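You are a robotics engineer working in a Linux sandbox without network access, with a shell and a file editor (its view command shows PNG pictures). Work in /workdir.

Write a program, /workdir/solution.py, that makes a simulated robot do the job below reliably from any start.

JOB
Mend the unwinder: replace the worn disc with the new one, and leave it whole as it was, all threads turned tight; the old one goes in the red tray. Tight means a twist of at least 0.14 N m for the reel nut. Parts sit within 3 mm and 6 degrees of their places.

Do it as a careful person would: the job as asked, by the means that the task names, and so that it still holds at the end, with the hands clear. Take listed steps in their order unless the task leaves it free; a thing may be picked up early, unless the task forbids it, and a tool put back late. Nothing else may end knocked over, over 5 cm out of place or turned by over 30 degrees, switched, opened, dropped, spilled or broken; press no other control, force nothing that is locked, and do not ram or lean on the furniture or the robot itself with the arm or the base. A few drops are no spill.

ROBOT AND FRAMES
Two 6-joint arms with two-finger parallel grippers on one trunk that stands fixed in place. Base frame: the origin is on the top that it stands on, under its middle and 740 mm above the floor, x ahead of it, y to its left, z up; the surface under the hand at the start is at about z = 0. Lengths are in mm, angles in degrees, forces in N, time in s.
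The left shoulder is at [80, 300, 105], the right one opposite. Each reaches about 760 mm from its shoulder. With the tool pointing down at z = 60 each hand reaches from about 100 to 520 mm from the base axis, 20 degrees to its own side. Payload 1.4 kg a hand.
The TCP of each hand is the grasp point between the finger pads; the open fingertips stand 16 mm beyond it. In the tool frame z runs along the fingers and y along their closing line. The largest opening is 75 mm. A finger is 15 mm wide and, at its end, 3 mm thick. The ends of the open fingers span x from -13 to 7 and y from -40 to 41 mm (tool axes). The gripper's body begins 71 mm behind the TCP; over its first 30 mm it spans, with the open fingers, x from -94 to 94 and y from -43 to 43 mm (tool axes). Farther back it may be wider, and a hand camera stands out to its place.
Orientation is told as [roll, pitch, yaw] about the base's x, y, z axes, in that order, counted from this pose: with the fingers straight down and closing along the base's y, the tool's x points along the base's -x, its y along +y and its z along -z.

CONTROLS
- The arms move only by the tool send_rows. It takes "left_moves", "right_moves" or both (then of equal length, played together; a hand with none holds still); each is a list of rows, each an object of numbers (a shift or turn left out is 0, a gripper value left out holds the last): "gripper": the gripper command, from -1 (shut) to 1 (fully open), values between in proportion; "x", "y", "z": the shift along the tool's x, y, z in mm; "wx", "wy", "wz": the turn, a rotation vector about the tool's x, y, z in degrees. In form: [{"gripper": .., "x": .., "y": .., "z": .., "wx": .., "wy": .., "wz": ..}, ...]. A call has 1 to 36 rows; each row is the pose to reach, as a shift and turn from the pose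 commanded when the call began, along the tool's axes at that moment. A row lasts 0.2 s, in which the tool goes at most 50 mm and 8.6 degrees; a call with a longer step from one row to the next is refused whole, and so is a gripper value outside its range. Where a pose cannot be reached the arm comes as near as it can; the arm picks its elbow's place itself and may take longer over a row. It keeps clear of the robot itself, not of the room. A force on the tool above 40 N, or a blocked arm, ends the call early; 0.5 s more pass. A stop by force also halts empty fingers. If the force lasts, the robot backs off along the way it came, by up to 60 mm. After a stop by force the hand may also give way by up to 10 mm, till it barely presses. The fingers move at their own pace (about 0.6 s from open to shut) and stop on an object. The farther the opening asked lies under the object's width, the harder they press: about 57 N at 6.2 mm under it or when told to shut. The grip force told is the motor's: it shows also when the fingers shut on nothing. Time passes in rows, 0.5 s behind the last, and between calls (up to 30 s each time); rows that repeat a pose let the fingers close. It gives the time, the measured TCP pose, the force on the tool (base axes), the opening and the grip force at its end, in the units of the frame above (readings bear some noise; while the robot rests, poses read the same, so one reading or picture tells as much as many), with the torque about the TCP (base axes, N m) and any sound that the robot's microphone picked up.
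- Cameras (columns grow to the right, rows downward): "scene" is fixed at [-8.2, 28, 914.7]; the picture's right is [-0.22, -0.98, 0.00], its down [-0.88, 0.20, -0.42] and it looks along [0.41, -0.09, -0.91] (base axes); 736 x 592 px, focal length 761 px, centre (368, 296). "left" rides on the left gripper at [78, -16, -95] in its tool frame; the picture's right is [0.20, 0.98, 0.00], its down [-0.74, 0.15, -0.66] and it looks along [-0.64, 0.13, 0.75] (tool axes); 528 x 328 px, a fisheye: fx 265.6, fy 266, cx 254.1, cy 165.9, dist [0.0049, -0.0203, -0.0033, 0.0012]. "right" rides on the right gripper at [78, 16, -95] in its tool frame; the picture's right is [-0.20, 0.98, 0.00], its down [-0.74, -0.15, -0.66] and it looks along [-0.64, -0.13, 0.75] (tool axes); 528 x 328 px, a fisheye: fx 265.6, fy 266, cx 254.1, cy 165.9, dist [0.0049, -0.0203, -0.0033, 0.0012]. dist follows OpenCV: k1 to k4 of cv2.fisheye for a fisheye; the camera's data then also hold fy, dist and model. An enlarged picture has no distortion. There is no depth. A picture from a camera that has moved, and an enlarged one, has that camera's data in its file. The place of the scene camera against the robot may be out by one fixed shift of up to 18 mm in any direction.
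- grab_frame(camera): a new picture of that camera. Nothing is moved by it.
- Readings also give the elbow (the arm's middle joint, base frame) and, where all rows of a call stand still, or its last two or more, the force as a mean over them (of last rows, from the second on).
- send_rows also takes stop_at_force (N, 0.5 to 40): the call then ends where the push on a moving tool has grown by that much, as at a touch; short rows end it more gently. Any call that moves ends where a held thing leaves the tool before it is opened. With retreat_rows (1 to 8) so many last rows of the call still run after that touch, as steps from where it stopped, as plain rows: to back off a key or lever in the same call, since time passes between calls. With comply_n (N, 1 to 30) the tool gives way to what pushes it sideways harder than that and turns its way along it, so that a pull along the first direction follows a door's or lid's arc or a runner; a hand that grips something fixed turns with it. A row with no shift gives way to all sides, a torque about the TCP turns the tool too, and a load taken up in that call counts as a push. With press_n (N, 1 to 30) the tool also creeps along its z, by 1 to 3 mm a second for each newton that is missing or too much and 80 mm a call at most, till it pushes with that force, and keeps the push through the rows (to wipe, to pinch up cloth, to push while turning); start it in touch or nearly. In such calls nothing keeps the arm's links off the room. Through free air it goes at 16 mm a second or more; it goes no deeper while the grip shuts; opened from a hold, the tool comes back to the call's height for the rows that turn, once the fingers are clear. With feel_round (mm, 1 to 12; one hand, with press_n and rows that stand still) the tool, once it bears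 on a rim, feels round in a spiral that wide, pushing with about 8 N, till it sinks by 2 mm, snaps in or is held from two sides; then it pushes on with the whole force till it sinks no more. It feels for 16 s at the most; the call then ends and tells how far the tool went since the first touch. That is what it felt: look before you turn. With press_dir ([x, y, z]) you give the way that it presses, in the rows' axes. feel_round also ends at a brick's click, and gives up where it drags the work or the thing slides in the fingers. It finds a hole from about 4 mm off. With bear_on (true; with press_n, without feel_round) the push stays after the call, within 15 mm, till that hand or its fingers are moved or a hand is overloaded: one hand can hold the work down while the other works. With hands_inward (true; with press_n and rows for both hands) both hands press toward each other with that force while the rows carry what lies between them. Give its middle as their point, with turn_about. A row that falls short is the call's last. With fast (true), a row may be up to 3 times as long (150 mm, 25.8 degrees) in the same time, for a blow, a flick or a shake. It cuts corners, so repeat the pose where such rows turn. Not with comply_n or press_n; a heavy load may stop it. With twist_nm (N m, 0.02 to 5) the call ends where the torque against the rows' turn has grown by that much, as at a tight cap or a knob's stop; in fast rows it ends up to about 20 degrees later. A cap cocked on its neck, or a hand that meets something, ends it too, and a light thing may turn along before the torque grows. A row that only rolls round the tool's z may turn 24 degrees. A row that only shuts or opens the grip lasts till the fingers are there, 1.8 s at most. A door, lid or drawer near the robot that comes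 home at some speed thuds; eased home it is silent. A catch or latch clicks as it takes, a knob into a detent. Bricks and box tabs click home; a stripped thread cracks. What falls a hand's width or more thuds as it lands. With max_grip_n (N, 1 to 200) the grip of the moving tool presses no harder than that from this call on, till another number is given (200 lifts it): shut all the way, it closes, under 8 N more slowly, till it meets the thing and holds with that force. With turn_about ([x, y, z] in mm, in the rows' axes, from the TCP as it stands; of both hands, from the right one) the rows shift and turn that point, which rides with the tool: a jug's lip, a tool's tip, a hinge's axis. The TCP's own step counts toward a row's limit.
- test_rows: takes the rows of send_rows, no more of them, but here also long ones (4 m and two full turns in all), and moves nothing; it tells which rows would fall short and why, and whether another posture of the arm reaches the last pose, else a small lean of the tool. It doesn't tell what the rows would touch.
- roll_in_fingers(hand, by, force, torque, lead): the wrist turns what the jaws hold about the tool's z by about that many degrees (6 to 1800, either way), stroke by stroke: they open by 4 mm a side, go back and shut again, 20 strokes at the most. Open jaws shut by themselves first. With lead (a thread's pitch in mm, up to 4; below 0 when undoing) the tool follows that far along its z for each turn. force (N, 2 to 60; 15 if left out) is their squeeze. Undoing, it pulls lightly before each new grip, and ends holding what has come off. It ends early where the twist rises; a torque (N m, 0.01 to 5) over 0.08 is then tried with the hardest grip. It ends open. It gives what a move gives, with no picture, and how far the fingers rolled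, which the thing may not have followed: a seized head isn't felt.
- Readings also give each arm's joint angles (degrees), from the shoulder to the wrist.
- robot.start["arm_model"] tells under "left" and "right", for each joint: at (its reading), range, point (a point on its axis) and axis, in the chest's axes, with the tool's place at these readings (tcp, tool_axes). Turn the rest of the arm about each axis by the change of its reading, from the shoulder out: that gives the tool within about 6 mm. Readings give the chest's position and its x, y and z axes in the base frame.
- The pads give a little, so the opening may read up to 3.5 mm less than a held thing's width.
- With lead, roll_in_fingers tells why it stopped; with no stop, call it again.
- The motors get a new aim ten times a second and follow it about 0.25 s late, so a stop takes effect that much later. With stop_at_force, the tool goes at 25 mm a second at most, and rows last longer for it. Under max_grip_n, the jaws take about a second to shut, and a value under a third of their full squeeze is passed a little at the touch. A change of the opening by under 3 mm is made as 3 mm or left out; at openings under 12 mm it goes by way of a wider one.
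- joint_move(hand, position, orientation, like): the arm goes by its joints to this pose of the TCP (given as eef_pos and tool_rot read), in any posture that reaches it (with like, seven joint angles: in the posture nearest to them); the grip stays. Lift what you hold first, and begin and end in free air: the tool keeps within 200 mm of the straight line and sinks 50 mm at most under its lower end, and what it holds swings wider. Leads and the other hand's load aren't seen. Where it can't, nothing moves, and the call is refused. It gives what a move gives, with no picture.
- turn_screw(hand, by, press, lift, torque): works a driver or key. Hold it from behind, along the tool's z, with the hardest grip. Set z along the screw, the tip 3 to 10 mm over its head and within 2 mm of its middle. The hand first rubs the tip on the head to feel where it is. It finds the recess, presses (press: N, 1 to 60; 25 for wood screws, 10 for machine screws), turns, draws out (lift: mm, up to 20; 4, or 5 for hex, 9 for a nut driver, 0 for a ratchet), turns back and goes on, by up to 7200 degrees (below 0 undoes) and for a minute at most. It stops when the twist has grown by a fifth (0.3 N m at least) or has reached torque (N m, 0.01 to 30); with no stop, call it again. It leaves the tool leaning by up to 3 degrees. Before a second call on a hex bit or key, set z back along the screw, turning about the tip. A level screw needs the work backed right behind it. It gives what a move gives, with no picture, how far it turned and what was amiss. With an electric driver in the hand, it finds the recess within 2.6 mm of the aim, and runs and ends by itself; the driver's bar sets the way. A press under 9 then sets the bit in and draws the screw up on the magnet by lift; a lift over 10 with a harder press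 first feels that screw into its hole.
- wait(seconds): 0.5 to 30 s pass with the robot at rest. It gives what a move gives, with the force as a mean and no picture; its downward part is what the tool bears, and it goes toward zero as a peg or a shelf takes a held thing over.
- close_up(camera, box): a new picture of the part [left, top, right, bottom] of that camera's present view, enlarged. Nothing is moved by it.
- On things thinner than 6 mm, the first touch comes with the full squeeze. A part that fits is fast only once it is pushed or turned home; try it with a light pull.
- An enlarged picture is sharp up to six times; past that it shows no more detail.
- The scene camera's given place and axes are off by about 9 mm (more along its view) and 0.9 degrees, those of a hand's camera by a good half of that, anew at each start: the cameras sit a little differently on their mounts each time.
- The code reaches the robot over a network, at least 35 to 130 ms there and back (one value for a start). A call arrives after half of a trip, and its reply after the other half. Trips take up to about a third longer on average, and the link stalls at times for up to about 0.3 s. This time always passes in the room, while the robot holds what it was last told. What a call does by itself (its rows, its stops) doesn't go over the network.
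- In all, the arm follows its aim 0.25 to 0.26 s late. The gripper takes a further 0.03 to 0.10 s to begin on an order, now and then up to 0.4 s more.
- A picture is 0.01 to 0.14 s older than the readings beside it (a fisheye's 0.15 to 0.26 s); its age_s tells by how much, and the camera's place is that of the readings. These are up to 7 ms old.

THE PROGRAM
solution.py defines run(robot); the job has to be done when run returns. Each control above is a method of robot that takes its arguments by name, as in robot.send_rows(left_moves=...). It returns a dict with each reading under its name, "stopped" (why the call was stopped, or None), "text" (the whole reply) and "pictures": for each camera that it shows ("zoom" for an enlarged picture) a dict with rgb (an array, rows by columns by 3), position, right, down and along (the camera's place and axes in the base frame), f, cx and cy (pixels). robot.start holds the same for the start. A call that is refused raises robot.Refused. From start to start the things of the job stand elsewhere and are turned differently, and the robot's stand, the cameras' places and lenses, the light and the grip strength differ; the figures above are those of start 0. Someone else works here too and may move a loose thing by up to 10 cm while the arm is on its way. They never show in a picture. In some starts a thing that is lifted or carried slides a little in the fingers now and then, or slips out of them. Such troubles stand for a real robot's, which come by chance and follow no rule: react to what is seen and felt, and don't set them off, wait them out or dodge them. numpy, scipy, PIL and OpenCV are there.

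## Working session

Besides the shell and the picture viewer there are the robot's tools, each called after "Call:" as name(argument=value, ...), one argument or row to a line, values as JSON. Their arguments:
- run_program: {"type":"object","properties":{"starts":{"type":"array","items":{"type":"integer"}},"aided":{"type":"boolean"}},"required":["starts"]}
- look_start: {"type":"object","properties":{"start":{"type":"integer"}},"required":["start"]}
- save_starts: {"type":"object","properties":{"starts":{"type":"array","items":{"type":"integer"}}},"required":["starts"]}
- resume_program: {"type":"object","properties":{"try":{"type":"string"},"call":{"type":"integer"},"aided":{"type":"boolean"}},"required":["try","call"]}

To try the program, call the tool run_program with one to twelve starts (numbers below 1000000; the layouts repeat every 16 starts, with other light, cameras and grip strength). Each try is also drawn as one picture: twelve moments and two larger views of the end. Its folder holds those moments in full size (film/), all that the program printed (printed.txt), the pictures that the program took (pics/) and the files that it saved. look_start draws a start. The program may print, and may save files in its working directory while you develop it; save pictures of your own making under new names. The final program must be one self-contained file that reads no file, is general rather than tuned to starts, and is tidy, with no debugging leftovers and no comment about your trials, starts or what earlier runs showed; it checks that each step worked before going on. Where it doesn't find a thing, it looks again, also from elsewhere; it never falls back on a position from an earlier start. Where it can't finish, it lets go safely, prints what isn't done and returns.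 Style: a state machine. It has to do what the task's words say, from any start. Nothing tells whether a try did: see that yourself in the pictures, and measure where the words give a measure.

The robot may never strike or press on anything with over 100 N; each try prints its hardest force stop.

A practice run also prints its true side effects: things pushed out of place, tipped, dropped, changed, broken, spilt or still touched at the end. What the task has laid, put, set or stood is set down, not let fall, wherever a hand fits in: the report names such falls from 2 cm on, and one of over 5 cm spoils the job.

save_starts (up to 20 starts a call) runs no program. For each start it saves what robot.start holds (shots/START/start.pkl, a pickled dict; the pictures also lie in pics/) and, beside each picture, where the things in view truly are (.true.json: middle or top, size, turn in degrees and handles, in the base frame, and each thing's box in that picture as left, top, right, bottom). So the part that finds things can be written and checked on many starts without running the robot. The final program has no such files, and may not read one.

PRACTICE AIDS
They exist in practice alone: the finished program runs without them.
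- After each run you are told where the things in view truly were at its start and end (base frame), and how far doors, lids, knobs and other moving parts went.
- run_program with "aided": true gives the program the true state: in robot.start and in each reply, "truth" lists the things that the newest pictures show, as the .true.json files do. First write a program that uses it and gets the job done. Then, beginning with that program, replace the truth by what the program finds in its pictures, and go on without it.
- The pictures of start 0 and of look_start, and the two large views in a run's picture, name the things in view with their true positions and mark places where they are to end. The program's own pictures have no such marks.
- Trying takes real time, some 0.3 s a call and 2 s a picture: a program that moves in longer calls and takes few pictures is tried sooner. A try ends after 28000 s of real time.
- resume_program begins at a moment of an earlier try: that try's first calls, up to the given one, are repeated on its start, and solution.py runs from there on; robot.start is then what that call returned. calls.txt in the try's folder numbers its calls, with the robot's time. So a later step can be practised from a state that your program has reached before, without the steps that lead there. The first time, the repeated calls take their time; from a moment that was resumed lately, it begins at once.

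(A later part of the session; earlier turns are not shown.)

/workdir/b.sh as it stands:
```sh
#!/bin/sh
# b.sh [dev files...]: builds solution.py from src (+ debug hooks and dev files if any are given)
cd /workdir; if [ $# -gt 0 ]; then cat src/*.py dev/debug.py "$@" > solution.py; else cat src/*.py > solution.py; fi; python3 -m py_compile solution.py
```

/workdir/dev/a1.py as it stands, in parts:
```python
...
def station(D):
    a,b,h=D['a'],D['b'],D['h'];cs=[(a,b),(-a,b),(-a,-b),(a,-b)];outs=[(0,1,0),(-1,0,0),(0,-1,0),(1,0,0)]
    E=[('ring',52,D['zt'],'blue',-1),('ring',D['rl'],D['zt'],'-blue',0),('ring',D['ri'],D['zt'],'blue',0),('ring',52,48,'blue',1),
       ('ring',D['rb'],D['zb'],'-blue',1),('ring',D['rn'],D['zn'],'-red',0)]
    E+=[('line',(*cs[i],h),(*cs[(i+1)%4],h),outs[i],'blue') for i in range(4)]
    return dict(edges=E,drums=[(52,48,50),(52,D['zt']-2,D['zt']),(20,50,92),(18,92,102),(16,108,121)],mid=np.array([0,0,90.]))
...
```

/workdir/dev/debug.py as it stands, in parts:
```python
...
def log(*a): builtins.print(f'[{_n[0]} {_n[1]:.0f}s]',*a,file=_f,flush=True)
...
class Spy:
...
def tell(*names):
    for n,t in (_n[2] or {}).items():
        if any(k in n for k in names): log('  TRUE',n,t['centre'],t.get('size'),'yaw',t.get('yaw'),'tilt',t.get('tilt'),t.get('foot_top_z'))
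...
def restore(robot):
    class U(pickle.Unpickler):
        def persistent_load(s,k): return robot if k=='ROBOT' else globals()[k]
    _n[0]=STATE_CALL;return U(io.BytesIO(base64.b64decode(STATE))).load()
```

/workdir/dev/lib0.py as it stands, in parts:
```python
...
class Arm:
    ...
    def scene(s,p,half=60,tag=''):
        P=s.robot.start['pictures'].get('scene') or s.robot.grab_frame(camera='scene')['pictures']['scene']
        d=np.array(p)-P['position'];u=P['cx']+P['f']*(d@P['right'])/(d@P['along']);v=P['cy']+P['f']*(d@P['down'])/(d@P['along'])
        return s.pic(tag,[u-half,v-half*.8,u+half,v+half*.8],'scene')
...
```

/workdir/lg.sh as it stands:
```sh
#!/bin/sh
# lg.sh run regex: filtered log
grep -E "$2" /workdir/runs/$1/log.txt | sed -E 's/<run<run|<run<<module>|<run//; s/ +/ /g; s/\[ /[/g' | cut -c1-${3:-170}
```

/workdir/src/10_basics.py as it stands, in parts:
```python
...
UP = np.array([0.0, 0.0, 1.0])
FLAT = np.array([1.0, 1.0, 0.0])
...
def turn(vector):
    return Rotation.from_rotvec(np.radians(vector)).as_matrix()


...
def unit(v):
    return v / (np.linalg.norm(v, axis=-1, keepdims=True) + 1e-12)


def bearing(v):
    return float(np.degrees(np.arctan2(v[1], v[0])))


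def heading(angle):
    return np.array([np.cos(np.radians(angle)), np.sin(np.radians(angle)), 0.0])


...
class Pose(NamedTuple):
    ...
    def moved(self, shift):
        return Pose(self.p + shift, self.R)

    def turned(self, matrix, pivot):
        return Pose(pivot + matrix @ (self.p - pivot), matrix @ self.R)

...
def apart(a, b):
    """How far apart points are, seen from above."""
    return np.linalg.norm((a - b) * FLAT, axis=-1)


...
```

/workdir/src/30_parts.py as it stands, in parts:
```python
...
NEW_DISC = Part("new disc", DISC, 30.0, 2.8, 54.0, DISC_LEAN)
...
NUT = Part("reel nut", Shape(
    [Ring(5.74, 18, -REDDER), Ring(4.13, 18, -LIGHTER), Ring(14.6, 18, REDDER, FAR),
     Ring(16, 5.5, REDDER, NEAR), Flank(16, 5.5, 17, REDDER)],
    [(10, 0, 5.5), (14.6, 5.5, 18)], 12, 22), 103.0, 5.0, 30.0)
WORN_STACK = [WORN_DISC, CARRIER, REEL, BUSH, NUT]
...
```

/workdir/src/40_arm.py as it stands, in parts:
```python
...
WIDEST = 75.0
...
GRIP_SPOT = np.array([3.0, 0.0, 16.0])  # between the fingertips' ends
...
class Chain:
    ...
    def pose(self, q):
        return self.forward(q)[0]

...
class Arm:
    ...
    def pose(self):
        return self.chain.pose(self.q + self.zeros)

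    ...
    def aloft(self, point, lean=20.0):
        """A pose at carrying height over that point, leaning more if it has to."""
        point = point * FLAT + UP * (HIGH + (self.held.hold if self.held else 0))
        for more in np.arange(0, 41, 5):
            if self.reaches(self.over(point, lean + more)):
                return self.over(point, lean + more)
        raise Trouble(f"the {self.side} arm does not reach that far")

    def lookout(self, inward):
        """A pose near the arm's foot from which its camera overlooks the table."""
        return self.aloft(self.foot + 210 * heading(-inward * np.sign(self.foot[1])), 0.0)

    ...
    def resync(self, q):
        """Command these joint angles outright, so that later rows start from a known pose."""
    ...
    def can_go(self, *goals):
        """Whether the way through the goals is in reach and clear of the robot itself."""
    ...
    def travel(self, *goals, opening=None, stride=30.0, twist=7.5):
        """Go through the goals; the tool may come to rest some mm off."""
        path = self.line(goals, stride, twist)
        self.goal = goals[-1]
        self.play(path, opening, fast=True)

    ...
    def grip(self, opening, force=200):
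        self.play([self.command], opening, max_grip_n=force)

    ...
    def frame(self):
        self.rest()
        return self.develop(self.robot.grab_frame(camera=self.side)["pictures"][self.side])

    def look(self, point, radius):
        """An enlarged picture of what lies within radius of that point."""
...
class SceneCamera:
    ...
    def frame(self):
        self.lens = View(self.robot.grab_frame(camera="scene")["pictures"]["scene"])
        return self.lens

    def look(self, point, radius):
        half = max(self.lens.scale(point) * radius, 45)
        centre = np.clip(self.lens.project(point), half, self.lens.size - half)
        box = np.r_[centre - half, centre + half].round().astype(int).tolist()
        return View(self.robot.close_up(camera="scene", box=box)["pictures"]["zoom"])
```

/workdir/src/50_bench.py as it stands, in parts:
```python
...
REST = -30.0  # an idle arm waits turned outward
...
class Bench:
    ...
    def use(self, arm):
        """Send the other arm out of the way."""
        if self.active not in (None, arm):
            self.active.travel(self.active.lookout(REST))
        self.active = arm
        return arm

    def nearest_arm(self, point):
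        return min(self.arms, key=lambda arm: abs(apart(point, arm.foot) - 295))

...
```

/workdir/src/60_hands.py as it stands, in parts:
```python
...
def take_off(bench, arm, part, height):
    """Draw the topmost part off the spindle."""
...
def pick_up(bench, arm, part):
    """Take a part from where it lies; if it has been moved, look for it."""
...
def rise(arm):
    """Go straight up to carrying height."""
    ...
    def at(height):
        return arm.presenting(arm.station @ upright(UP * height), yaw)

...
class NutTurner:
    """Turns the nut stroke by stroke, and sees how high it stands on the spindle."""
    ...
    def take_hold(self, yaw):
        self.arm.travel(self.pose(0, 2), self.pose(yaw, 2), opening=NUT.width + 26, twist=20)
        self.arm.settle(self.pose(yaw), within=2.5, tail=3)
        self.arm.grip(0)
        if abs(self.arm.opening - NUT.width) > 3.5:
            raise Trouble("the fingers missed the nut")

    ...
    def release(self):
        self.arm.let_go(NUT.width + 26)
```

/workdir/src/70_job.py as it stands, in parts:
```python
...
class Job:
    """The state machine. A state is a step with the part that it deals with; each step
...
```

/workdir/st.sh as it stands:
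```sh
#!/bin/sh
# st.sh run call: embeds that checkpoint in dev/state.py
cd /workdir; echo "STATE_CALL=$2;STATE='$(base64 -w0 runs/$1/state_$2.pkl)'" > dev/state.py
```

View /workdir/pics/a.png

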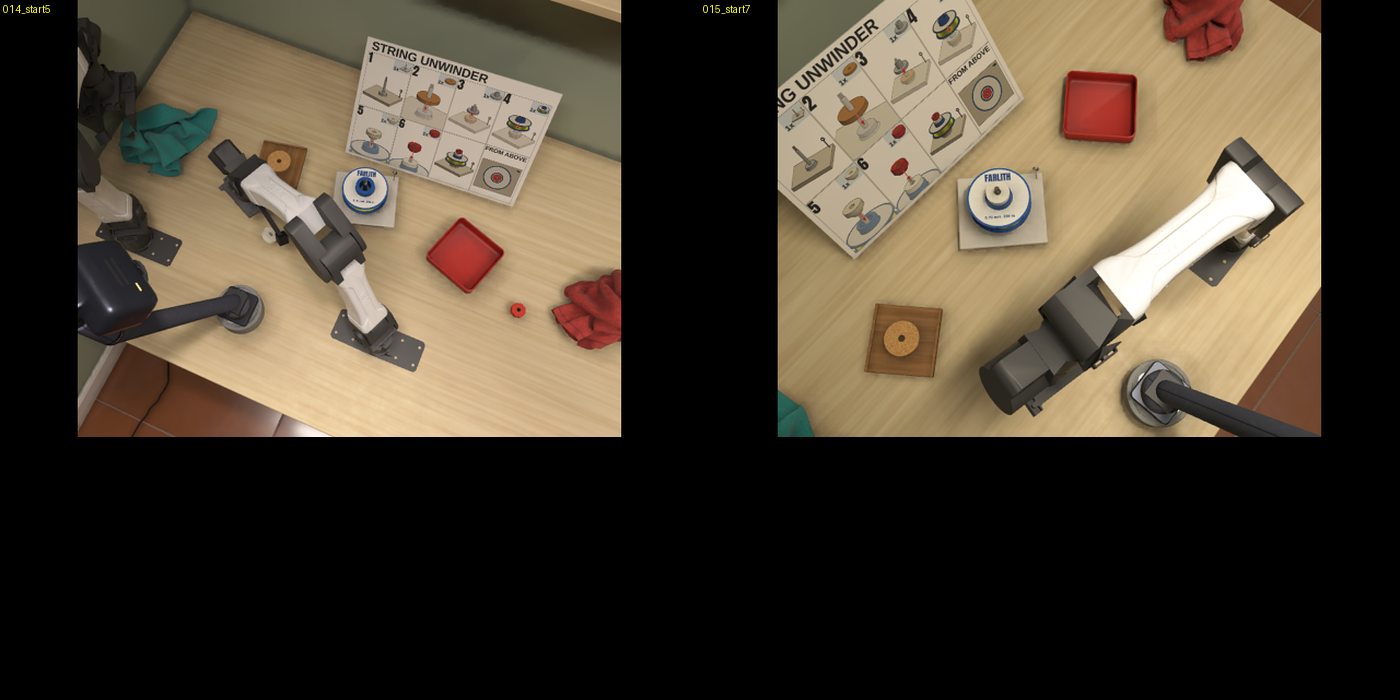

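```bash
cd /workdir && ./lg.sh 015_start12 'NUT|stroke<tighten' 175 | grep -v take_hold | tail -22; cat > dev/e10.py <<'E'
def run(robot):
    robot=Spy(robot);job=restore(robot);A=job.main;B=job.bench
    T=NutTurner(B,A,job.nut_height)
    for k in range(5):
        T.take_hold(T.sweep);yaw=T.sweep
        while yaw>-T.sweep:
            lag=(A.q-A.command)[5]
            yaw-=10 if abs(lag)<1.5 else 1.0
            try: A.travel(T.pose(yaw,-2),twist=5)
            except Trouble as t: log('TROUBLE',t)
            lag=(A.q-A.command)[5]
            log('TW',yaw,'lag',round(lag,2),'turned',round(bearing(A.pose.R[:,1]),1),'M',A.moment.round(2).tolist(),'F',A.force,'w',A.opening)
            if abs(lag)>2 and int(yaw)%3==0: A.frame();tell('nut','base')
            if abs(lag)>12 or abs(A.moment[2])>0.3: T.release();rise(A);return
        T.release()
E
./st.sh 015_start12 666; ./b.sh dev/state.py dev/main.py dev/e10.py
```

```text
[126 163s] NUT 103.07 10 100
[204 322s] NUT 110.82 10 100
[567 847s] NUT 110.7 10 100
[571 858s] r travel<stroke<tighten p [215.4 -144.6 132.3] miss [0.6 -1.1 4.1] [-0.3 -0.3 3.4] dq [-0.1 -0. -0.8 0.4 0.6 -3.5] F [-0.3 1.1 1.8] Mz 0.06 w 28.9 53.8
[578 863s] NUT 110.16 10 100
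[582 874s] r travel<stroke<tighten p [215.2 -144.1 129.8] miss [1.2 -1.8 2.1] [-0.6 -0.2 3. ] dq [-0.3 0.2 -0.4 0.2 0.7 -3.3] F [0.7 -0.7 1.9] Mz 0.04 w 30.8 53.8
[589 879s] NUT 109.41 10 100
[593 889s] r travel<stroke<tighten p [215.2 -144.5 130. ] miss [1.6 -2. 3.1] [-0.6 -0.4 3.1] dq [-0.2 0.2 -0.7 0.3 0.9 -3.3] F [0.5 0.4 0.5] Mz 0.06 w 28.9 53.3
[600 895s] NUT 108.77 10 100
[604 905s] r travel<stroke<tighten p [214.9 -143.8 129.2] miss [1.1 -1.3 2.8] [-0.4 -0.2 2.9] dq [-0.2 0.2 -0.6 0.3 0.6 -3.2] F [0.3 -0.2 1.6] Mz 0.06 w 30.4 53.8
[611 910s] NUT 108.01 10 100
[615 920s] r travel<stroke<tighten p [215.1 -144.4 128.4] miss [1.2 -2.2 2.9] [-0.7 -0.5 3.1] dq [-0.2 -0. -0.4 0.3 1. -3.2] F [0.2 -0.9 0.5] Mz 0.05 w 30.0 54.0
[622 926s] NUT 107.39 10 100
[626 937s] r travel<stroke<tighten p [215. -144.4 127.5] miss [1.1 -2.2 2.9] [-0.7 -0.2 3.3] dq [-0.4 0.2 -0.6 0.4 0.7 -3.7] F [0.5 -0.4 2.2] Mz 0.04 w 28.9 53.0
[633 942s] NUT 106.62 10 100
[637 953s] r travel<stroke<tighten p [215.1 -144.1 127. ] miss [1.2 -1.9 2.9] [-0.7 -0.4 3.1] dq [-0.3 0.2 -0.7 0.4 0.8 -3.2] F [0.9 -0.3 1.7] Mz 0.07 w 30.8 53.6
[644 958s] NUT 106.06 10 100
[648 969s] r travel<stroke<tighten p [215.5 -144.7 125.9] miss [1.6 -2.5 2.4] [-0.8 -0.4 3.2] dq [-0.3 0.1 -0.5 0.3 1. -3.6] F [0.7 0.1 1.2] Mz 0.09 w 28.9 54.1
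[655 975s] NUT 105.1 10 100
[659 986s] r travel<stroke<tighten p [215.1 -143.8 125.8] miss [1.3 -1.6 3.1] [-0.4 -0.3 3.2] dq [-0.4 0.1 -0.7 0.3 0.6 -3.5] F [0.7 0.3 3.2] Mz 0.03 w 30.4 53.7
[666 991s] NUT 104.24 10 100
```

Call:
resume_program(
  try="015_start12",
  call=666,
  aided=true,
)

```text
start 12: the program ran to its end; ended at 1190 s after 221 calls; force stops 0; side effects: none; picture: runs/016_start12/film.png
truly, at the start (base frame, mm): unwinder base middle [210.0, -139.0, 59.0], turned -133.0 degrees; new disc middle [290.0, 145.0, 21.0], turned 80.0 degrees; string reel middle [210.0, -139.0, 70.0], turned -133.0 degrees; centring bush middle [210.0, -139.0, 93.0], turned -133.0 degrees; reel nut middle [210.0, -139.0, 112.0], turned -133.0 degrees; red tray top [304.0, -363.0, 4.0], turned 72.0 degrees; red tray middle [304.0, -363.0, 15.0], turned -108.0 degrees; towel middle [355.0, 429.0, 22.0], its own corners [[264.0, 412.0, 4.0], [318.0, 478.0, 4.0], [304.0, 513.0, 13.0], [484.0, 338.0, 10.0]], 25% lying open; spares board middle [290.0, 145.0, 8.0], turned -100.0 degrees; unwinder leaflet middle [580.0, -167.0, 133.0], turned -82.0 degrees; red t-shirt middle [367.0, -694.0, 32.0], its own corners (two of the hem, then the upper outer ends) [[446.0, -690.0, 1.0], [374.0, -698.0, 1.0], [318.0, -596.0, 1.0], [422.0, -771.0, 1.0]], the middle of its top edge [283.0, -672.0, 5.0], 21% lying open
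truly, at the end (base frame, mm): unwinder base middle [210.0, -139.0, 59.0], turned -133.0 degrees; new disc middle [210.0, -139.0, 34.0], turned 75.0 degrees; string reel middle [210.0, -139.0, 70.0], turned -134.0 degrees; centring bush middle [210.0, -139.0, 92.0], turned -135.0 degrees; reel nut middle [210.0, -139.0, 111.0], turned 59.0 degrees; worn disc middle [306.0, -369.0, 9.0], turned -176.0 degrees; red tray top [304.0, -363.0, 4.0], turned 72.0 degrees; towel middle [355.0, 429.0, 22.0], its own corners [[264.0, 412.0, 4.0], [318.0, 478.0, 4.0], [304.0, 513.0, 13.0], [484.0, 338.0, 10.0]], 25% lying open; red tray middle [304.0, -363.0, 15.0], turned -108.0 degrees; spares board middle [290.0, 145.0, 8.0], turned -100.0 degrees; unwinder leaflet middle [580.0, -167.0, 133.0], turned -82.0 degrees
```

```bash
cd /workdir; ./lg.sh 016_start12 'TW|TEXT|TRUE reel nut|NUT' 105 | sed 's/TRUE reel nut//; s/\[32.0, 32.0, 18.0\]//' | awk 'NR<3|| /TEXT/ || (NR>28 && NR<75) || (NR>=75 && NR%9==0)'; ./lg.sh 016_start12 'TW' | tail -2
```

```text
[675 998s] NUT 104.34 10 100
[675 998s]  [210.0, -139.0, 113.0]  yaw -87.0 tilt 0 [104.0, 122.0]
[711 1032s] TW -14.0 lag -1.59 turned 122.9 M [0.06, 0.05, 0.05] F [0.9 -1.4 1.4] w 30.4
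[712 1033s] TW -15.0 lag -1.67 turned 122.0 M [0.06, 0.06, 0.03] F [-0.6 -0.6 1.8] w 30.4
[713 1034s] TW -16.0 lag -1.58 turned 120.9 M [0.05, 0.03, 0.04] F [-0.7 -0.4 0.8] w 30.4
[714 1035s] TW -17.0 lag -1.68 turned 120.0 M [0.08, 0.02, 0.03] F [-0.2 -0.1 1.5] w 30.4
[715 1036s] TW -18.0 lag -1.56 turned 118.9 M [0.09, 0.11, 0.06] F [0.9 -1.1 1.6] w 30.4
[716 1036s] TW -19.0 lag -1.6 turned 117.9 M [0.1, 0.03, 0.06] F [0.8 -0.9 1.9] w 30.4
[717 1037s] TW -20.0 lag -1.44 turned 116.8 M [0.1, 0.01, 0.06] F [0.2 -0.1 1.9] w 30.4
[718 1038s] TW -30.0 lag -1.96 turned 107.3 M [-0.04, 0.06, 0.04] F [0.5 -0.5 2.8] w 30.4
[719 1039s] TW -31.0 lag -1.46 turned 105.9 M [0.12, 0.05, 0.07] F [1.4 -0.9 2.5] w 30.4
[720 1040s] TW -41.0 lag -1.83 turned 96.2 M [0.1, 0.14, 0.07] F [0.3 -0.6 2.8] w 30.4
[721 1041s] TW -42.0 lag -1.5 turned 94.9 M [0.24, 0.0, 0.07] F [0.7 -0.8 1.4] w 30.4
[722 1042s] TW -52.0 lag -2.44 turned 85.8 M [-0.02, 0.08, 0.06] F [0.5 -0.3 3.6] w 30.4
[723 1043s] TW -53.0 lag -1.25 turned 83.7 M [0.37, -0.03, 0.06] F [0.5 -0.3 1.8] w 30.4
[724 1044s] TW -63.0 lag -2.01 turned 74.4 M [0.0, -0.01, 0.05] F [-0.2 -0.3 3.8] w 30.4
[727 1046s]  [210.0, -139.0, 112.0]  yaw 109.0 tilt 0 [103.0, 121.0]
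[728 1047s] TW -73.0 lag -2.37 turned 64.7 M [-0.1, 0.11, 0.05] F [0.7 0.8 3.1] w 30.4
[729 1048s] TW -74.0 lag -1.59 turned 62.9 M [-0.1, 0.17, 0.04] F [1.6 1. 1.9] w 30.4
[730 1048s] TW -75.0 lag -1.32 turned 61.7 M [-0.05, 0.11, 0.06] F [1.8 -0.5 4.6] w 30.4
[731 1050s] TW -85.0 lag -1.99 turned 52.4 M [-0.07, 0.17, 0.06] F [1.5 -0.9 2.6] w 30.4
[732 1050s] TW -86.0 lag -1.42 turned 50.8 M [-0.09, 0.16, 0.06] F [1.3 0.3 1.7] w 30.4
[733 1052s] TW -96.0 lag -1.96 turned 41.3 M [-0.17, 0.13, 0.05] F [0.3 1.5 2.2] w 30.4
[734 1052s] TW -97.0 lag -1.48 turned 39.8 M [-0.13, 0.09, 0.06] F [0.1 0.5 3. ] w 30.4
[735 1053s] TW -107.0 lag -2.37 turned 30.6 M [-0.07, -0.08, 0.04] F [0.7 0.4 1.1] w 30.0
[741 1063s] TW 90 lag -1.93 turned -132.7 M [-0.2, 0.26, 0.07] F [0.4 1.1 -0.6] w 30.4
[742 1064s] TW 89.0 lag -1.32 turned -134.3 M [-0.16, 0.2, 0.08] F [0.5 -1.1 -0.2] w 30.4
[743 1065s] TW 79.0 lag -1.49 turned -143.9 M [-0.01, 0.25, 0.07] F [0.6 -0.7 -0.2] w 30.4
[744 1066s] TW 69.0 lag -2.07 turned -153.3 M [-0.28, 0.37, 0.07] F [1.5 -0.1 -0.4] w 30.4
[747 1068s]  [210.0, -139.0, 112.0]  yaw 36.0 tilt 0 [103.0, 121.0]
[748 1069s] TW 59.0 lag -2.3 turned -163.3 M [-0.27, 0.27, 0.07] F [1.4 0.1 -0.5] w 30.0
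[749 1070s] TW 58.0 lag -1.52 turned -165.1 M [-0.22, 0.36, 0.08] F [0.8 0.1 -0.3] w 30.0
[750 1070s] TW 57.0 lag -1.68 turned -165.9 M [-0.16, 0.3, 0.03] F [1.4 -0.1 0.4] w 30.0
[751 1071s] TW 56.0 lag -1.35 turned -167.1 M [-0.1, 0.39, 0.1] F [0.8 -0.1 0.5] w 30.0
[752 1073s] TW 46.0 lag -1.93 turned -176.6 M [-0.16, 0.27, 0.04] F [2. 0.4 0. ] w 30.0
[753 1073s] TW 45.0 lag -1.58 turned -178.1 M [-0.13, 0.3, 0.08] F [2.1 -0.4 -0.7] w 30.0
[754 1074s] TW 44.0 lag -1.38 turned -179.1 M [-0.05, 0.49, 0.09] F [2.1 -0.2 0.7] w 30.0
[755 1075s] TW 34.0 lag -2.1 turned 171.7 M [-0.14, 0.53, 0.05] F [2.3 0.3 -0.9] w 30.0
[756 1076s] TW 33.0 lag -1.51 turned 170.0 M [-0.11, 0.29, 0.07] F [1.1 -1.2 -0.1] w 30.0
[757 1077s] TW 32.0 lag -1.65 turned 169.0 M [-0.07, 0.28, 0.05] F [0.4 -0.9 0.3] w 30.0
[758 1078s] TW 31.0 lag -1.44 turned 168.0 M [0.01, 0.5, 0.07] F [1.6 -1. 0.6] w 30.0
[759 1079s] TW 21.0 lag -2.08 turned 158.5 M [-0.01, 0.3, 0.04] F [2. -0.2 -0.9] w 30.0
[762 1081s]  [210.0, -139.0, 112.0]  yaw -11.0 tilt 0 [103.0, 121.0]
[763 1082s] TW 11.0 lag -1.8 turned 148.3 M [0.06, 0.43, 0.06] F [2.6 -0.6 -0.1] w 30.0
[764 1083s] TW 10.0 lag -1.55 turned 146.9 M [0.08, 0.3, 0.05] F [1.1 -1.5 0.2] w 30.0
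[765 1084s] TW 9.0 lag -1.29 turned 145.8 M [0.14, 0.4, 0.1] F [1.7 -0.3 0.3] w 30.0
[766 1085s] TW -1.0 lag -2.07 turned 136.6 M [0.19, 0.48, 0.05] F [1.4 -0.2 1.1] w 30.0
[767 1085s] TW -2.0 lag -1.69 turned 135.0 M [0.13, 0.14, 0.04] F [0.4 -0.8 -0.5] w 30.0
[776 1093s] TW -26.0 lag -1.69 turned 111.0 M [0.23, 0.08, 0.05] F [0.8 -1.7 -0.5] w 30.0
[785 1100s] TW -44.0 lag -1.6 turned 92.9 M [0.23, 0.05, 0.01] F [0.5 -1.2 1. ] w 30.0
[794 1108s] TW -71.0 lag -1.96 turned 66.6 M [0.25, -0.04, 0.08] F [0. -1.5 2.2] w 30.0
[810 1126s] TW 80 lag -1.67 turned -142.8 M [-0.1, 0.46, 0.05] F [1.4 -0.5 1.2] w 30.4
[821 1136s] TW 36.0 lag -1.44 turned 173.0 M [-0.02, 0.36, 0.05] F [1.5 0. 0.2] w 30.4
[832 1146s] TW -8.0 lag -1.57 turned 129.0 M [0.21, 0.1, 0.07] F [0.3 -0.9 0.9] w 30.4
[843 1154s] TW -34.0 lag -2.28 turned 103.9 M [0.18, 0.07, 0.07] F [0.9 -1.3 2.2] w 30.4
[852 1162s] TW -52.0 lag -1.88 turned 85.3 M [0.31, -0.2, 0.14] F [-0.5 -1. 0.5] w 30.4
[863 1170s] TW -60.0 lag -2.43 turned 77.9 M [-0.14, 0.12, 0.19] F [0.4 -0.9 2.7] w 30.4
[876 1179s]  [210.0, -139.0, 111.0]  yaw 64.0 tilt 0 [102.0, 120.0]
[883 1185s] TW -70.0 lag -2.82 turned 68.4 M [-0.11, 0.19, 0.3] F [3.2 0.5 4.1] w 30.4
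[884 1185s] TW -71.0 lag -2.93 turned 67.5 M [-0.06, 0.22, 0.31] F [2.6 0.2 3.6] w 30.4
```

```bash
cd /workdir && ./lg.sh 016_start12 'TW|TEXT|TRUE reel nut' 105 | awk -F'[][ ]' '$2>=833' | sed -E 's/^\[[0-9]+ [0-9]+s\] //; s/TRUE reel nut.*yaw (-?[0-9]+).*/(nut \1)/; s/TW (\S+) lag (\S+) turned \S+ M \[\S+ \S+ (\S+)\].*/\1:\2,\3/' | tr '\n' ' '
```

```text
-9.0:-1.61,0.09 -10.0:-1.55,0.05 -11.0:-1.66,0.07 -12.0:-1.7,0.06 -13.0:-1.52,0.07 -14.0:-1.49,0.09 -24.0:-2.24,0.08 (nut 105) -34.0:-2.28,0.07 -35.0:-1.59,0.08 -36.0:-1.4,0.08 -46.0:-2.4,0.07 -47.0:-1.59,0.11 -48.0:-1.78,0.13 -49.0:-1.59,0.14 -50.0:-1.83,0.13 -51.0:-1.69,0.1 -52.0:-1.88,0.14 -53.0:-1.85,0.17 -54.0:-1.76,0.17 -55.0:-1.72,0.18 -56.0:-1.82,0.17 -57.0:-2.06,0.19 (nut 72) -58.0:-1.92,0.2 -59.0:-1.89,0.2 -60.0:-2.43,0.19 (nut 69) -61.0:-1.96,0.22 -62.0:-2.38,0.26 -63.0:-2.14,0.19 (nut 66) -64.0:-2.54,0.23 -65.0:-2.52,0.23 -66.0:-2.63,0.27 (nut 64) -67.0:-2.75,0.26 -68.0:-2.69,0.28 -69.0:-2.6,0.3 (nut 60) -70.0:-2.82,0.3 -71.0:-2.93,0.31 
```

```bash
cd /workdir && cat > dev/e11.py <<'E'
def run(robot):
    robot=Spy(robot);job=Job(robot);job.states=job.states[:4];job.run();B=job.bench;A=job.main
    rng=np.random.default_rng(int(abs(A.station.p[1])*100))
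    def rest():
        for a in B.arms: B.use(a).travel(a.lookout(REST))
    rest();B.scene.frame()
    def drop(A):
        tips=A.goal.at(GRIP_SPOT);over=rng.random()<.4
        b=bearing(A.station.p-A.foot)+rng.choice([-1,1])*(rng.uniform(1,3) if over else rng.uniform(20,40))
        p=A.foot+apart(A.station.p,A.foot)*heading(b) if over else A.foot+rng.uniform(240,330)*heading(b)
        if A.held is NEW_DISC: p=A.foot+280*heading(-55)
        g=A.aloft(p,A.held.lean).moved(UP*15);d=heading(bearing(p-A.foot))
        g2=g.turned(turn(d*rng.uniform(-50,50))@turn(np.cross(d,UP)*rng.uniform(0,30)),g.at(GRIP_SPOT))
        A.travel(g);log('DROP',A.held.name,over,p)
        if A.can_go(g2): A.travel(g2)
        A.travel(A.goal,g,opening=WIDEST,twist=20);A.held=None
    for part in WORN_STACK+[NEW_DISC]:
        a=B.arms[0] if part is NEW_DISC else A
        try:
            if part is NEW_DISC: pick_up(B,a,part)
            else: take_off(B,a,part,job.nut_height if part is NUT else part.seat)
            drop(a)
        except Trouble as t:
            log('TROUBLE',t);a.held=None;a.grip(WIDEST);rise(a);a.resync(a.q)
    rest();B.scene.frame();tell('')
    T={k:np.array(t['centre']) for k,t in _n[2].items()}
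    for a in B.arms:
        for inward in (20,55,-15):
            B.use(a).travel(a.lookout(inward));a.frame();T.update({k:np.array(t['centre']) for k,t in _n[2].items()})
    names=[k for k in T if any(w in k for w in('nut','bush','reel','disc'))]
    rest()
    for k in names: B.scene.look(T[k]+rng.uniform(-40,40,3)*FLAT,100);log('SCENE',k)
    for k in names:
        a=B.nearest_arm(T[k]);reach=np.clip(apart(T[k],a.foot)-55,175,420)
        try:
            B.use(a).travel(a.aloft(a.foot+reach*unit((T[k]-a.foot)*FLAT),0));a.look(T[k],75);log('HAND',k);tell(k)
            a.travel(a.aloft(a.foot+np.clip(reach-50,175,420)*unit((T[k]-a.foot)*FLAT)+30*heading(bearing(T[k]-a.foot)+90),15).moved(-UP*10));a.look(T[k],55);log('HAND2',k)
        except Trouble as t: log('TROUBLE',t)
    rest()
E
./b.sh dev/main.py dev/e11.py
```

```text
(no output)
```

Call:
run_program(
  starts=[1,2,4,6,9,11,13,15],
  aided=true,
)

```text
start 1: the program ran to its end; ended at 702 s after 481 calls; force stops 0; side effects: none; picture: runs/017_start1/film.png
truly, at the start (base frame, mm): unwinder base middle [290.0, 98.0, 59.0], turned -118.0 degrees; new disc middle [422.0, 391.0, 21.0], turned 92.0 degrees; string reel middle [290.0, 98.0, 70.0], turned -118.0 degrees; centring bush middle [290.0, 98.0, 93.0], turned -118.0 degrees; reel nut middle [290.0, 98.0, 112.0], turned -118.0 degrees; red tray top [377.0, -103.0, 4.0], turned 116.0 degrees; spares board middle [422.0, 391.0, 8.0], turned -88.0 degrees; red t-shirt middle [417.0, -444.0, 32.0], its own corners (two of the hem, then the upper outer ends) [[496.0, -440.0, 1.0], [424.0, -448.0, 1.0], [368.0, -346.0, 1.0], [472.0, -521.0, 1.0]], the middle of its top edge [333.0, -422.0, 5.0], 21% lying open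; red tray middle [377.0, -103.0, 15.0], turned -64.0 degrees; unwinder leaflet middle [624.0, 126.0, 133.0], turned -86.0 degrees; towel middle [405.0, 679.0, 22.0], its own corners [[314.0, 662.0, 4.0], [368.0, 728.0, 4.0], [354.0, 763.0, 13.0], [534.0, 588.0, 10.0]], 25% lying open
truly, at the end (base frame, mm): unwinder base middle [290.0, 99.0, 59.0], turned -118.0 degrees; new disc middle [223.0, 73.0, 23.0], turned 18.0 degrees; reel hub middle [289.0, 98.0, 55.0], turned -117.0 degrees; string reel middle [388.0, 188.0, 23.0], turned 20.0 degrees; centring bush middle [505.0, 215.0, 10.0], turned -113.0 degrees; reel nut middle [436.0, 611.0, 15.0], turned 117.0 degrees; worn disc middle [289.0, 98.0, 35.0], turned -117.0 degrees; red tray top [377.0, -103.0, 4.0], turned 116.0 degrees; red t-shirt middle [417.0, -444.0, 32.0], its own corners (two of the hem, then the upper outer ends) [[496.0, -440.0, 1.0], [424.0, -448.0, 1.0], [368.0, -346.0, 1.0], [472.0, -521.0, 1.0]], the middle of its top edge [333.0, -422.0, 5.0], 21% lying open; spares board middle [422.0, 391.0, 8.0], turned -88.0 degrees; towel middle [406.0, 679.0, 22.0], its own corners [[314.0, 662.0, 4.0], [368.0, 728.0, 4.0], [354.0, 763.0, 13.0], [535.0, 585.0, 11.0]], 26% lying open; red tray middle [377.0, -103.0, 15.0], turned -64.0 degrees

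start 2: the program ran to its end; ended at 731 s after 499 calls; force stops 0; side effects: none; picture: runs/017_start2/film.png
truly, at the start (base frame, mm): unwinder base middle [293.0, 83.0, 59.0], turned -143.0 degrees; new disc middle [386.0, 301.0, 21.0], turned 107.0 degrees; string reel middle [293.0, 83.0, 70.0], turned -143.0 degrees; centring bush middle [293.0, 83.0, 93.0], turned -143.0 degrees; reel nut middle [293.0, 83.0, 112.0], turned -143.0 degrees; red tray top [388.0, -259.0, 4.0], turned 83.0 degrees; spares board middle [386.0, 301.0, 8.0], turned -73.0 degrees; red tray middle [388.0, -259.0, 15.0], turned -97.0 degrees; red t-shirt middle [367.0, -544.0, 32.0], its own corners (two of the hem, then the upper outer ends) [[446.0, -540.0, 1.0], [374.0, -548.0, 1.0], [318.0, -446.0, 1.0], [422.0, -621.0, 1.0]], the middle of its top edge [283.0, -522.0, 5.0], 21% lying open; towel middle [355.0, 579.0, 22.0], its own corners [[264.0, 562.0, 4.0], [318.0, 628.0, 4.0], [304.0, 663.0, 13.0], [484.0, 488.0, 10.0]], 25% lying open; unwinder leaflet middle [595.0, 12.0, 133.0], turned -90.0 degrees
truly, at the end (base frame, mm):

start 4: the program ran to its end; ended at 68 s after 82 calls; force stops 0; side effects: none; picture: runs/017_start4/film.png
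truly, at the start (base frame, mm): unwinder base middle [303.0, -49.0, 59.0], turned -152.0 degrees; new disc middle [470.0, 254.0, 21.0], turned 79.0 degrees; string reel middle [303.0, -49.0, 70.0], turned -152.0 degrees; centring bush middle [303.0, -49.0, 93.0], turned -152.0 degrees; reel nut middle [303.0, -49.0, 112.0], turned -152.0 degrees; red tray top [378.0, -255.0, 4.0], turned 114.0 degrees; red tray middle [378.0, -255.0, 15.0], turned -66.0 degrees; spares board middle [470.0, 254.0, 8.0], turned -101.0 degrees; towel middle [405.0, 529.0, 22.0], its own corners [[314.0, 512.0, 4.0], [368.0, 578.0, 4.0], [354.0, 613.0, 13.0], [534.0, 438.0, 10.0]], 25% lying open; unwinder leaflet middle [643.0, -114.0, 133.0], turned -92.0 degrees; red t-shirt middle [417.0, -594.0, 32.0], its own corners (two of the hem, then the upper outer ends) [[496.0, -590.0, 1.0], [424.0, -598.0, 1.0], [368.0, -496.0, 1.0], [472.0, -671.0, 1.0]], the middle of its top edge [333.0, -572.0, 5.0], 21% lying open
truly, at the end (base frame, mm): unwinder base middle [303.0, -49.0, 59.0], turned -152.0 degrees; new disc middle [470.0, 254.0, 21.0], turned 79.0 degrees; string reel middle [303.0, -49.0, 70.0], turned -152.0 degrees; centring bush middle [303.0, -49.0, 93.0], turned -152.0 degrees; reel nut middle [303.0, -49.0, 112.0], turned -152.0 degrees; red tray top [378.0, -255.0, 4.0], turned 114.0 degrees; red tray middle [378.0, -255.0, 15.0], turned -66.0 degrees; towel middle [405.0, 529.0, 22.0], its own corners [[314.0, 512.0, 4.0], [368.0, 578.0, 4.0], [354.0, 613.0, 13.0], [534.0, 438.0, 10.0]], 25% lying open; unwinder leaflet middle [643.0, -114.0, 133.0], turned -92.0 degrees; red t-shirt middle [417.0, -594.0, 32.0], its own corners (two of the hem, then the upper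 outer ends) [[496.0, -590.0, 1.0], [424.0, -598.0, 1.0], [368.0, -496.0, 1.0], [472.0, -671.0, 1.0]], the middle of its top edge [333.0, -572.0, 5.0], 21% lying open; spares board middle [470.0, 254.0, 8.0], turned -101.0 degrees
Trouble: the left hand's camera does not see the fingertips

start 6: the program ran to its end; ended at 626 s after 416 calls; force stops 0; side effects: rs disc is still touched; picture: runs/017_start6/film.png
truly, at the start (base frame, mm): unwinder base middle [250.0, -79.0, 59.0], turned -53.0 degrees; new disc middle [291.0, 127.0, 21.0], turned 63.0 degrees; string reel middle [250.0, -79.0, 70.0], turned -53.0 degrees; centring bush middle [250.0, -79.0, 93.0], turned -53.0 degrees; reel nut middle [250.0, -79.0, 112.0], turned -53.0 degrees; red tray top [324.0, -407.0, 4.0], turned 118.0 degrees; towel middle [355.0, 429.0, 22.0], its own corners [[264.0, 412.0, 4.0], [318.0, 478.0, 4.0], [304.0, 513.0, 13.0], [484.0, 338.0, 10.0]], 25% lying open; red tray middle [324.0, -407.0, 15.0], turned -62.0 degrees; spares board middle [291.0, 127.0, 8.0], turned -117.0 degrees; unwinder leaflet middle [580.0, -102.0, 133.0], turned -97.0 degrees; red t-shirt middle [367.0, -694.0, 32.0], its own corners (two of the hem, then the upper outer ends) [[446.0, -690.0, 1.0], [374.0, -698.0, 1.0], [318.0, -596.0, 1.0], [422.0, -771.0, 1.0]], the middle of its top edge [283.0, -672.0, 5.0], 21% lying open
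truly, at the end (base frame, mm): unwinder base middle [250.0, -79.0, 59.0], turned -53.0 degrees; new disc middle [72.0, 170.0, 25.0], turned -170.0 degrees; reel hub middle [250.0, -78.0, 55.0], turned -53.0 degrees; string reel middle [148.0, 13.0, 22.0], turned -23.0 degrees; centring bush middle [149.0, 13.0, 45.0], turned -19.0 degrees; reel nut middle [216.0, 303.0, 15.0], turned -37.0 degrees; worn disc middle [250.0, -78.0, 35.0], turned -53.0 degrees; red tray top [324.0, -407.0, 4.0], turned 118.0 degrees; red tray middle [324.0, -407.0, 15.0], turned -62.0 degrees; towel middle [355.0, 430.0, 22.0], its own corners [[264.0, 413.0, 4.0], [318.0, 478.0, 4.0], [304.0, 513.0, 13.0], [484.0, 338.0, 10.0]], 25% lying open; spares board middle [291.0, 127.0, 8.0], turned -117.0 degrees; red t-shirt middle [367.0, -694.0, 32.0], its own corners (two of the hem, then the upper outer ends) [[446.0, -690.0, 1.0], [374.0, -698.0, 1.0], [318.0, -596.0, 1.0], [422.0, -771.0, 1.0]], the middle of its top edge [283.0, -672.0, 5.0], 21% lying open; unwinder leaflet middle [580.0, -102.0, 133.0], turned -97.0 degrees

start 9: the program ran to its end; ended at 668 s after 483 calls; force stops 0; side effects: none; picture: runs/017_start9/film.png
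truly, at the start (base frame, mm): unwinder base middle [263.0, 118.0, 59.0], turned -95.0 degrees; new disc middle [430.0, 290.0, 21.0], turned 89.0 degrees; string reel middle [263.0, 118.0, 70.0], turned -95.0 degrees; centring bush middle [263.0, 118.0, 93.0], turned -95.0 degrees; reel nut middle [263.0, 118.0, 112.0], turned -95.0 degrees; red tray top [404.0, -227.0, 4.0], turned 111.0 degrees; spares board middle [430.0, 290.0, 8.0], turned -91.0 degrees; red tray middle [404.0, -227.0, 15.0], turned -69.0 degrees; red t-shirt middle [417.0, -544.0, 32.0], its own corners (two of the hem, then the upper outer ends) [[496.0, -540.0, 1.0], [424.0, -548.0, 1.0], [368.0, -446.0, 1.0], [472.0, -621.0, 1.0]], the middle of its top edge [333.0, -522.0, 5.0], 21% lying open; towel middle [405.0, 579.0, 22.0], its own corners [[314.0, 562.0, 4.0], [368.0, 628.0, 4.0], [354.0, 663.0, 13.0], [534.0, 488.0, 10.0]], 25% lying open; unwinder leaflet middle [621.0, -75.0, 133.0], turned -94.0 degrees
truly, at the end (base frame, mm): unwinder base middle [263.0, 118.0, 59.0], turned -95.0 degrees; new disc middle [224.0, 72.0, 23.0], turned 31.0 degrees; reel hub middle [262.0, 119.0, 55.0], turned -102.0 degrees; string reel middle [309.0, 265.0, 22.0], turned -64.0 degrees; centring bush middle [319.0, 253.0, 58.0], turned -146.0 degrees; reel nut middle [128.0, 209.0, 9.0], turned 39.0 degrees; worn disc middle [263.0, 118.0, 35.0], turned -102.0 degrees; red tray top [404.0, -227.0, 4.0], turned 111.0 degrees; red t-shirt middle [417.0, -544.0, 32.0], its own corners (two of the hem, then the upper outer ends) [[496.0, -540.0, 1.0], [424.0, -548.0, 1.0], [368.0, -446.0, 1.0], [472.0, -621.0, 1.0]], the middle of its top edge [333.0, -522.0, 5.0], 21% lying open; spares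 board middle [430.0, 290.0, 8.0], turned -91.0 degrees; red tray middle [404.0, -227.0, 15.0], turned -69.0 degrees; towel middle [405.0, 579.0, 22.0], its own corners [[314.0, 562.0, 4.0], [368.0, 628.0, 4.0], [354.0, 663.0, 13.0], [534.0, 488.0, 10.0]], 25% lying open

start 11: the program ran to its end; ended at 536 s after 384 calls; force stops 0; side effects: none; picture: runs/017_start11/film.png
truly, at the start (base frame, mm): unwinder base middle [179.0, -97.0, 59.0], turned -98.0 degrees; new disc middle [361.0, 117.0, 21.0], turned 111.0 degrees; string reel middle [179.0, -97.0, 70.0], turned -98.0 degrees; centring bush middle [179.0, -97.0, 93.0], turned -98.0 degrees; reel nut middle [179.0, -97.0, 112.0], turned -98.0 degrees; red tray top [318.0, -360.0, 4.0], turned 123.0 degrees; red tray middle [318.0, -360.0, 15.0], turned -57.0 degrees; towel middle [355.0, 429.0, 22.0], its own corners [[264.0, 412.0, 4.0], [318.0, 478.0, 4.0], [304.0, 513.0, 13.0], [484.0, 338.0, 10.0]], 25% lying open; spares board middle [361.0, 117.0, 8.0], turned -69.0 degrees; unwinder leaflet middle [580.0, -101.0, 133.0], turned -92.0 degrees; red t-shirt middle [367.0, -694.0, 32.0], its own corners (two of the hem, then the upper outer ends) [[446.0, -690.0, 1.0], [374.0, -698.0, 1.0], [318.0, -596.0, 1.0], [422.0, -771.0, 1.0]], the middle of its top edge [283.0, -672.0, 5.0], 21% lying open
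truly, at the end (base frame, mm): unwinder base middle [179.0, -97.0, 59.0], turned -98.0 degrees; reel hub middle [178.0, -97.0, 55.0], turned -94.0 degrees; string reel middle [286.0, -140.0, 23.0], turned 175.0 degrees; centring bush middle [345.0, -226.0, 10.0], turned 5.0 degrees; reel nut middle [455.0, -461.0, 9.0], turned 73.0 degrees; worn disc middle [179.0, -97.0, 35.0], turned -94.0 degrees; red tray top [318.0, -360.0, 4.0], turned 123.0 degrees; red tray middle [318.0, -360.0, 15.0], turned -57.0 degrees; towel middle [355.0, 429.0, 22.0], its own corners [[264.0, 412.0, 4.0], [318.0, 478.0, 4.0], [304.0, 513.0, 13.0], [484.0, 338.0, 10.0]], 25% lying open; red t-shirt middle [367.0, -694.0, 32.0], its own corners (two of the hem, then the upper outer ends) [[446.0, -690.0, 1.0], [374.0, -698.0, 1.0], [318.0, -596.0, 1.0], [422.0, -771.0, 1.0]], the middle of its top edge [283.0, -672.0, 5.0], 21% lying open; spares board middle [361.0, 117.0, 8.0], turned -69.0 degrees

start 13: the program ran to its end; ended at 582 s after 409 calls; force stops 0; side effects: none; picture: runs/017_start13/film.png
truly, at the start (base frame, mm): unwinder base middle [201.0, -72.0, 59.0], turned -126.0 degrees; new disc middle [344.0, 190.0, 21.0], turned 94.0 degrees; string reel middle [201.0, -72.0, 70.0], turned -126.0 degrees; centring bush middle [201.0, -72.0, 93.0], turned -126.0 degrees; reel nut middle [201.0, -72.0, 112.0], turned -126.0 degrees; red tray top [317.0, -301.0, 4.0], turned 77.0 degrees; red tray middle [317.0, -301.0, 15.0], turned -103.0 degrees; spares board middle [344.0, 190.0, 8.0], turned -86.0 degrees; towel middle [355.0, 479.0, 22.0], its own corners [[264.0, 462.0, 4.0], [318.0, 528.0, 4.0], [304.0, 563.0, 13.0], [484.0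, 388.0, 10.0]], 25% lying open; unwinder leaflet middle [609.0, -130.0, 133.0], turned -89.0 degrees; red t-shirt middle [367.0, -644.0, 32.0], its own corners (two of the hem, then the upper outer ends) [[446.0, -640.0, 1.0], [374.0, -648.0, 1.0], [318.0, -546.0, 1.0], [422.0, -721.0, 1.0]], the middle of its top edge [283.0, -622.0, 5.0], 21% lying open
truly, at the end (base frame, mm): unwinder base middle [201.0, -72.0, 59.0], turned -126.0 degrees; new disc middle [196.0, 70.0, 5.0], turned -22.0 degrees; reel hub middle [201.0, -72.0, 55.0], turned -124.0 degrees; string reel middle [201.0, -73.0, 70.0], turned -148.0 degrees; centring bush middle [399.0, 126.0, 16.0], turned 35.0 degrees; reel nut middle [242.0, -255.0, 9.0], turned 77.0 degrees; red tray top [317.0, -301.0, 4.0], turned 77.0 degrees; towel middle [355.0, 479.0, 22.0], its own corners [[264.0, 462.0, 4.0], [318.0, 528.0, 4.0], [304.0, 563.0, 13.0], [484.0, 388.0, 10.0]], 25% lying open; red tray middle [317.0, -301.0, 15.0], turned -103.0 degrees; spares board middle [344.0, 190.0, 8.0], turned -86.0 degrees; red t-shirt middle [367.0, -644.0, 32.0], its own corners (two of the hem, then the upper outer ends) [[446.0, -640.0, 1.0], [374.0, -648.0, 1.0], [318.0, -546.0, 1.0], [422.0, -721.0, 1.0]], the middle of its top edge [283.0, -622.0, 5.0], 21% lying open

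start 15: the program ran to its end; ended at 93 s after 113 calls; force stops 0; side effects: none; picture: runs/017_start15/film.png
truly, at the start (base frame, mm): unwinder base middle [293.0, 79.0, 59.0], turned -36.0 degrees; new disc middle [419.0, 375.0, 21.0], turned 73.0 degrees; string reel middle [293.0, 79.0, 70.0], turned -36.0 degrees; centring bush middle [293.0, 79.0, 93.0], turned -36.0 degrees; reel nut middle [293.0, 79.0, 112.0], turned -36.0 degrees; red tray top [428.0, -149.0, 4.0], turned 97.0 degrees; spares board middle [419.0, 375.0, 8.0], turned -107.0 degrees; red t-shirt middle [417.0, -444.0, 32.0], its own corners (two of the hem, then the upper outer ends) [[496.0, -440.0, 1.0], [424.0, -448.0, 1.0], [368.0, -346.0, 1.0], [472.0, -521.0, 1.0]], the middle of its top edge [333.0, -422.0, 5.0], 21% lying open; red tray middle [428.0, -149.0, 15.0], turned -83.0 degrees; unwinder leaflet middle [650.0, 47.0, 133.0], turned -96.0 degrees; towel middle [405.0, 679.0, 22.0], its own corners [[314.0, 662.0, 4.0], [368.0, 728.0, 4.0], [354.0, 763.0, 13.0], [534.0, 588.0, 10.0]], 25% lying open
truly, at the end (base frame, mm): unwinder base middle [293.0, 79.0, 59.0], turned -36.0 degrees; new disc middle [419.0, 375.0, 21.0], turned 73.0 degrees; string reel middle [293.0, 79.0, 70.0], turned -36.0 degrees; centring bush middle [293.0, 79.0, 93.0], turned -36.0 degrees; reel nut middle [293.0, 79.0, 112.0], turned -36.0 degrees; red tray top [428.0, -149.0, 4.0], turned 97.0 degrees; spares board middle [419.0, 375.0, 8.0], turned -107.0 degrees; red t-shirt middle [417.0, -444.0, 32.0], its own corners (two of the hem, then the upper outer ends) [[496.0, -440.0, 1.0], [424.0, -448.0, 1.0], [368.0, -346.0, 1.0], [472.0, -521.0, 1.0]],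 the middle of its top edge [333.0, -422.0, 5.0], 21% lying open; towel middle [405.0, 679.0, 22.0], its own corners [[314.0, 662.0, 4.0], [368.0, 728.0, 4.0], [354.0, 763.0, 13.0], [534.0, 588.0, 10.0]], 25% lying open; red tray middle [428.0, -149.0, 15.0], turned -83.0 degrees
Trouble: the right hand's camera does not see the fingertips
```

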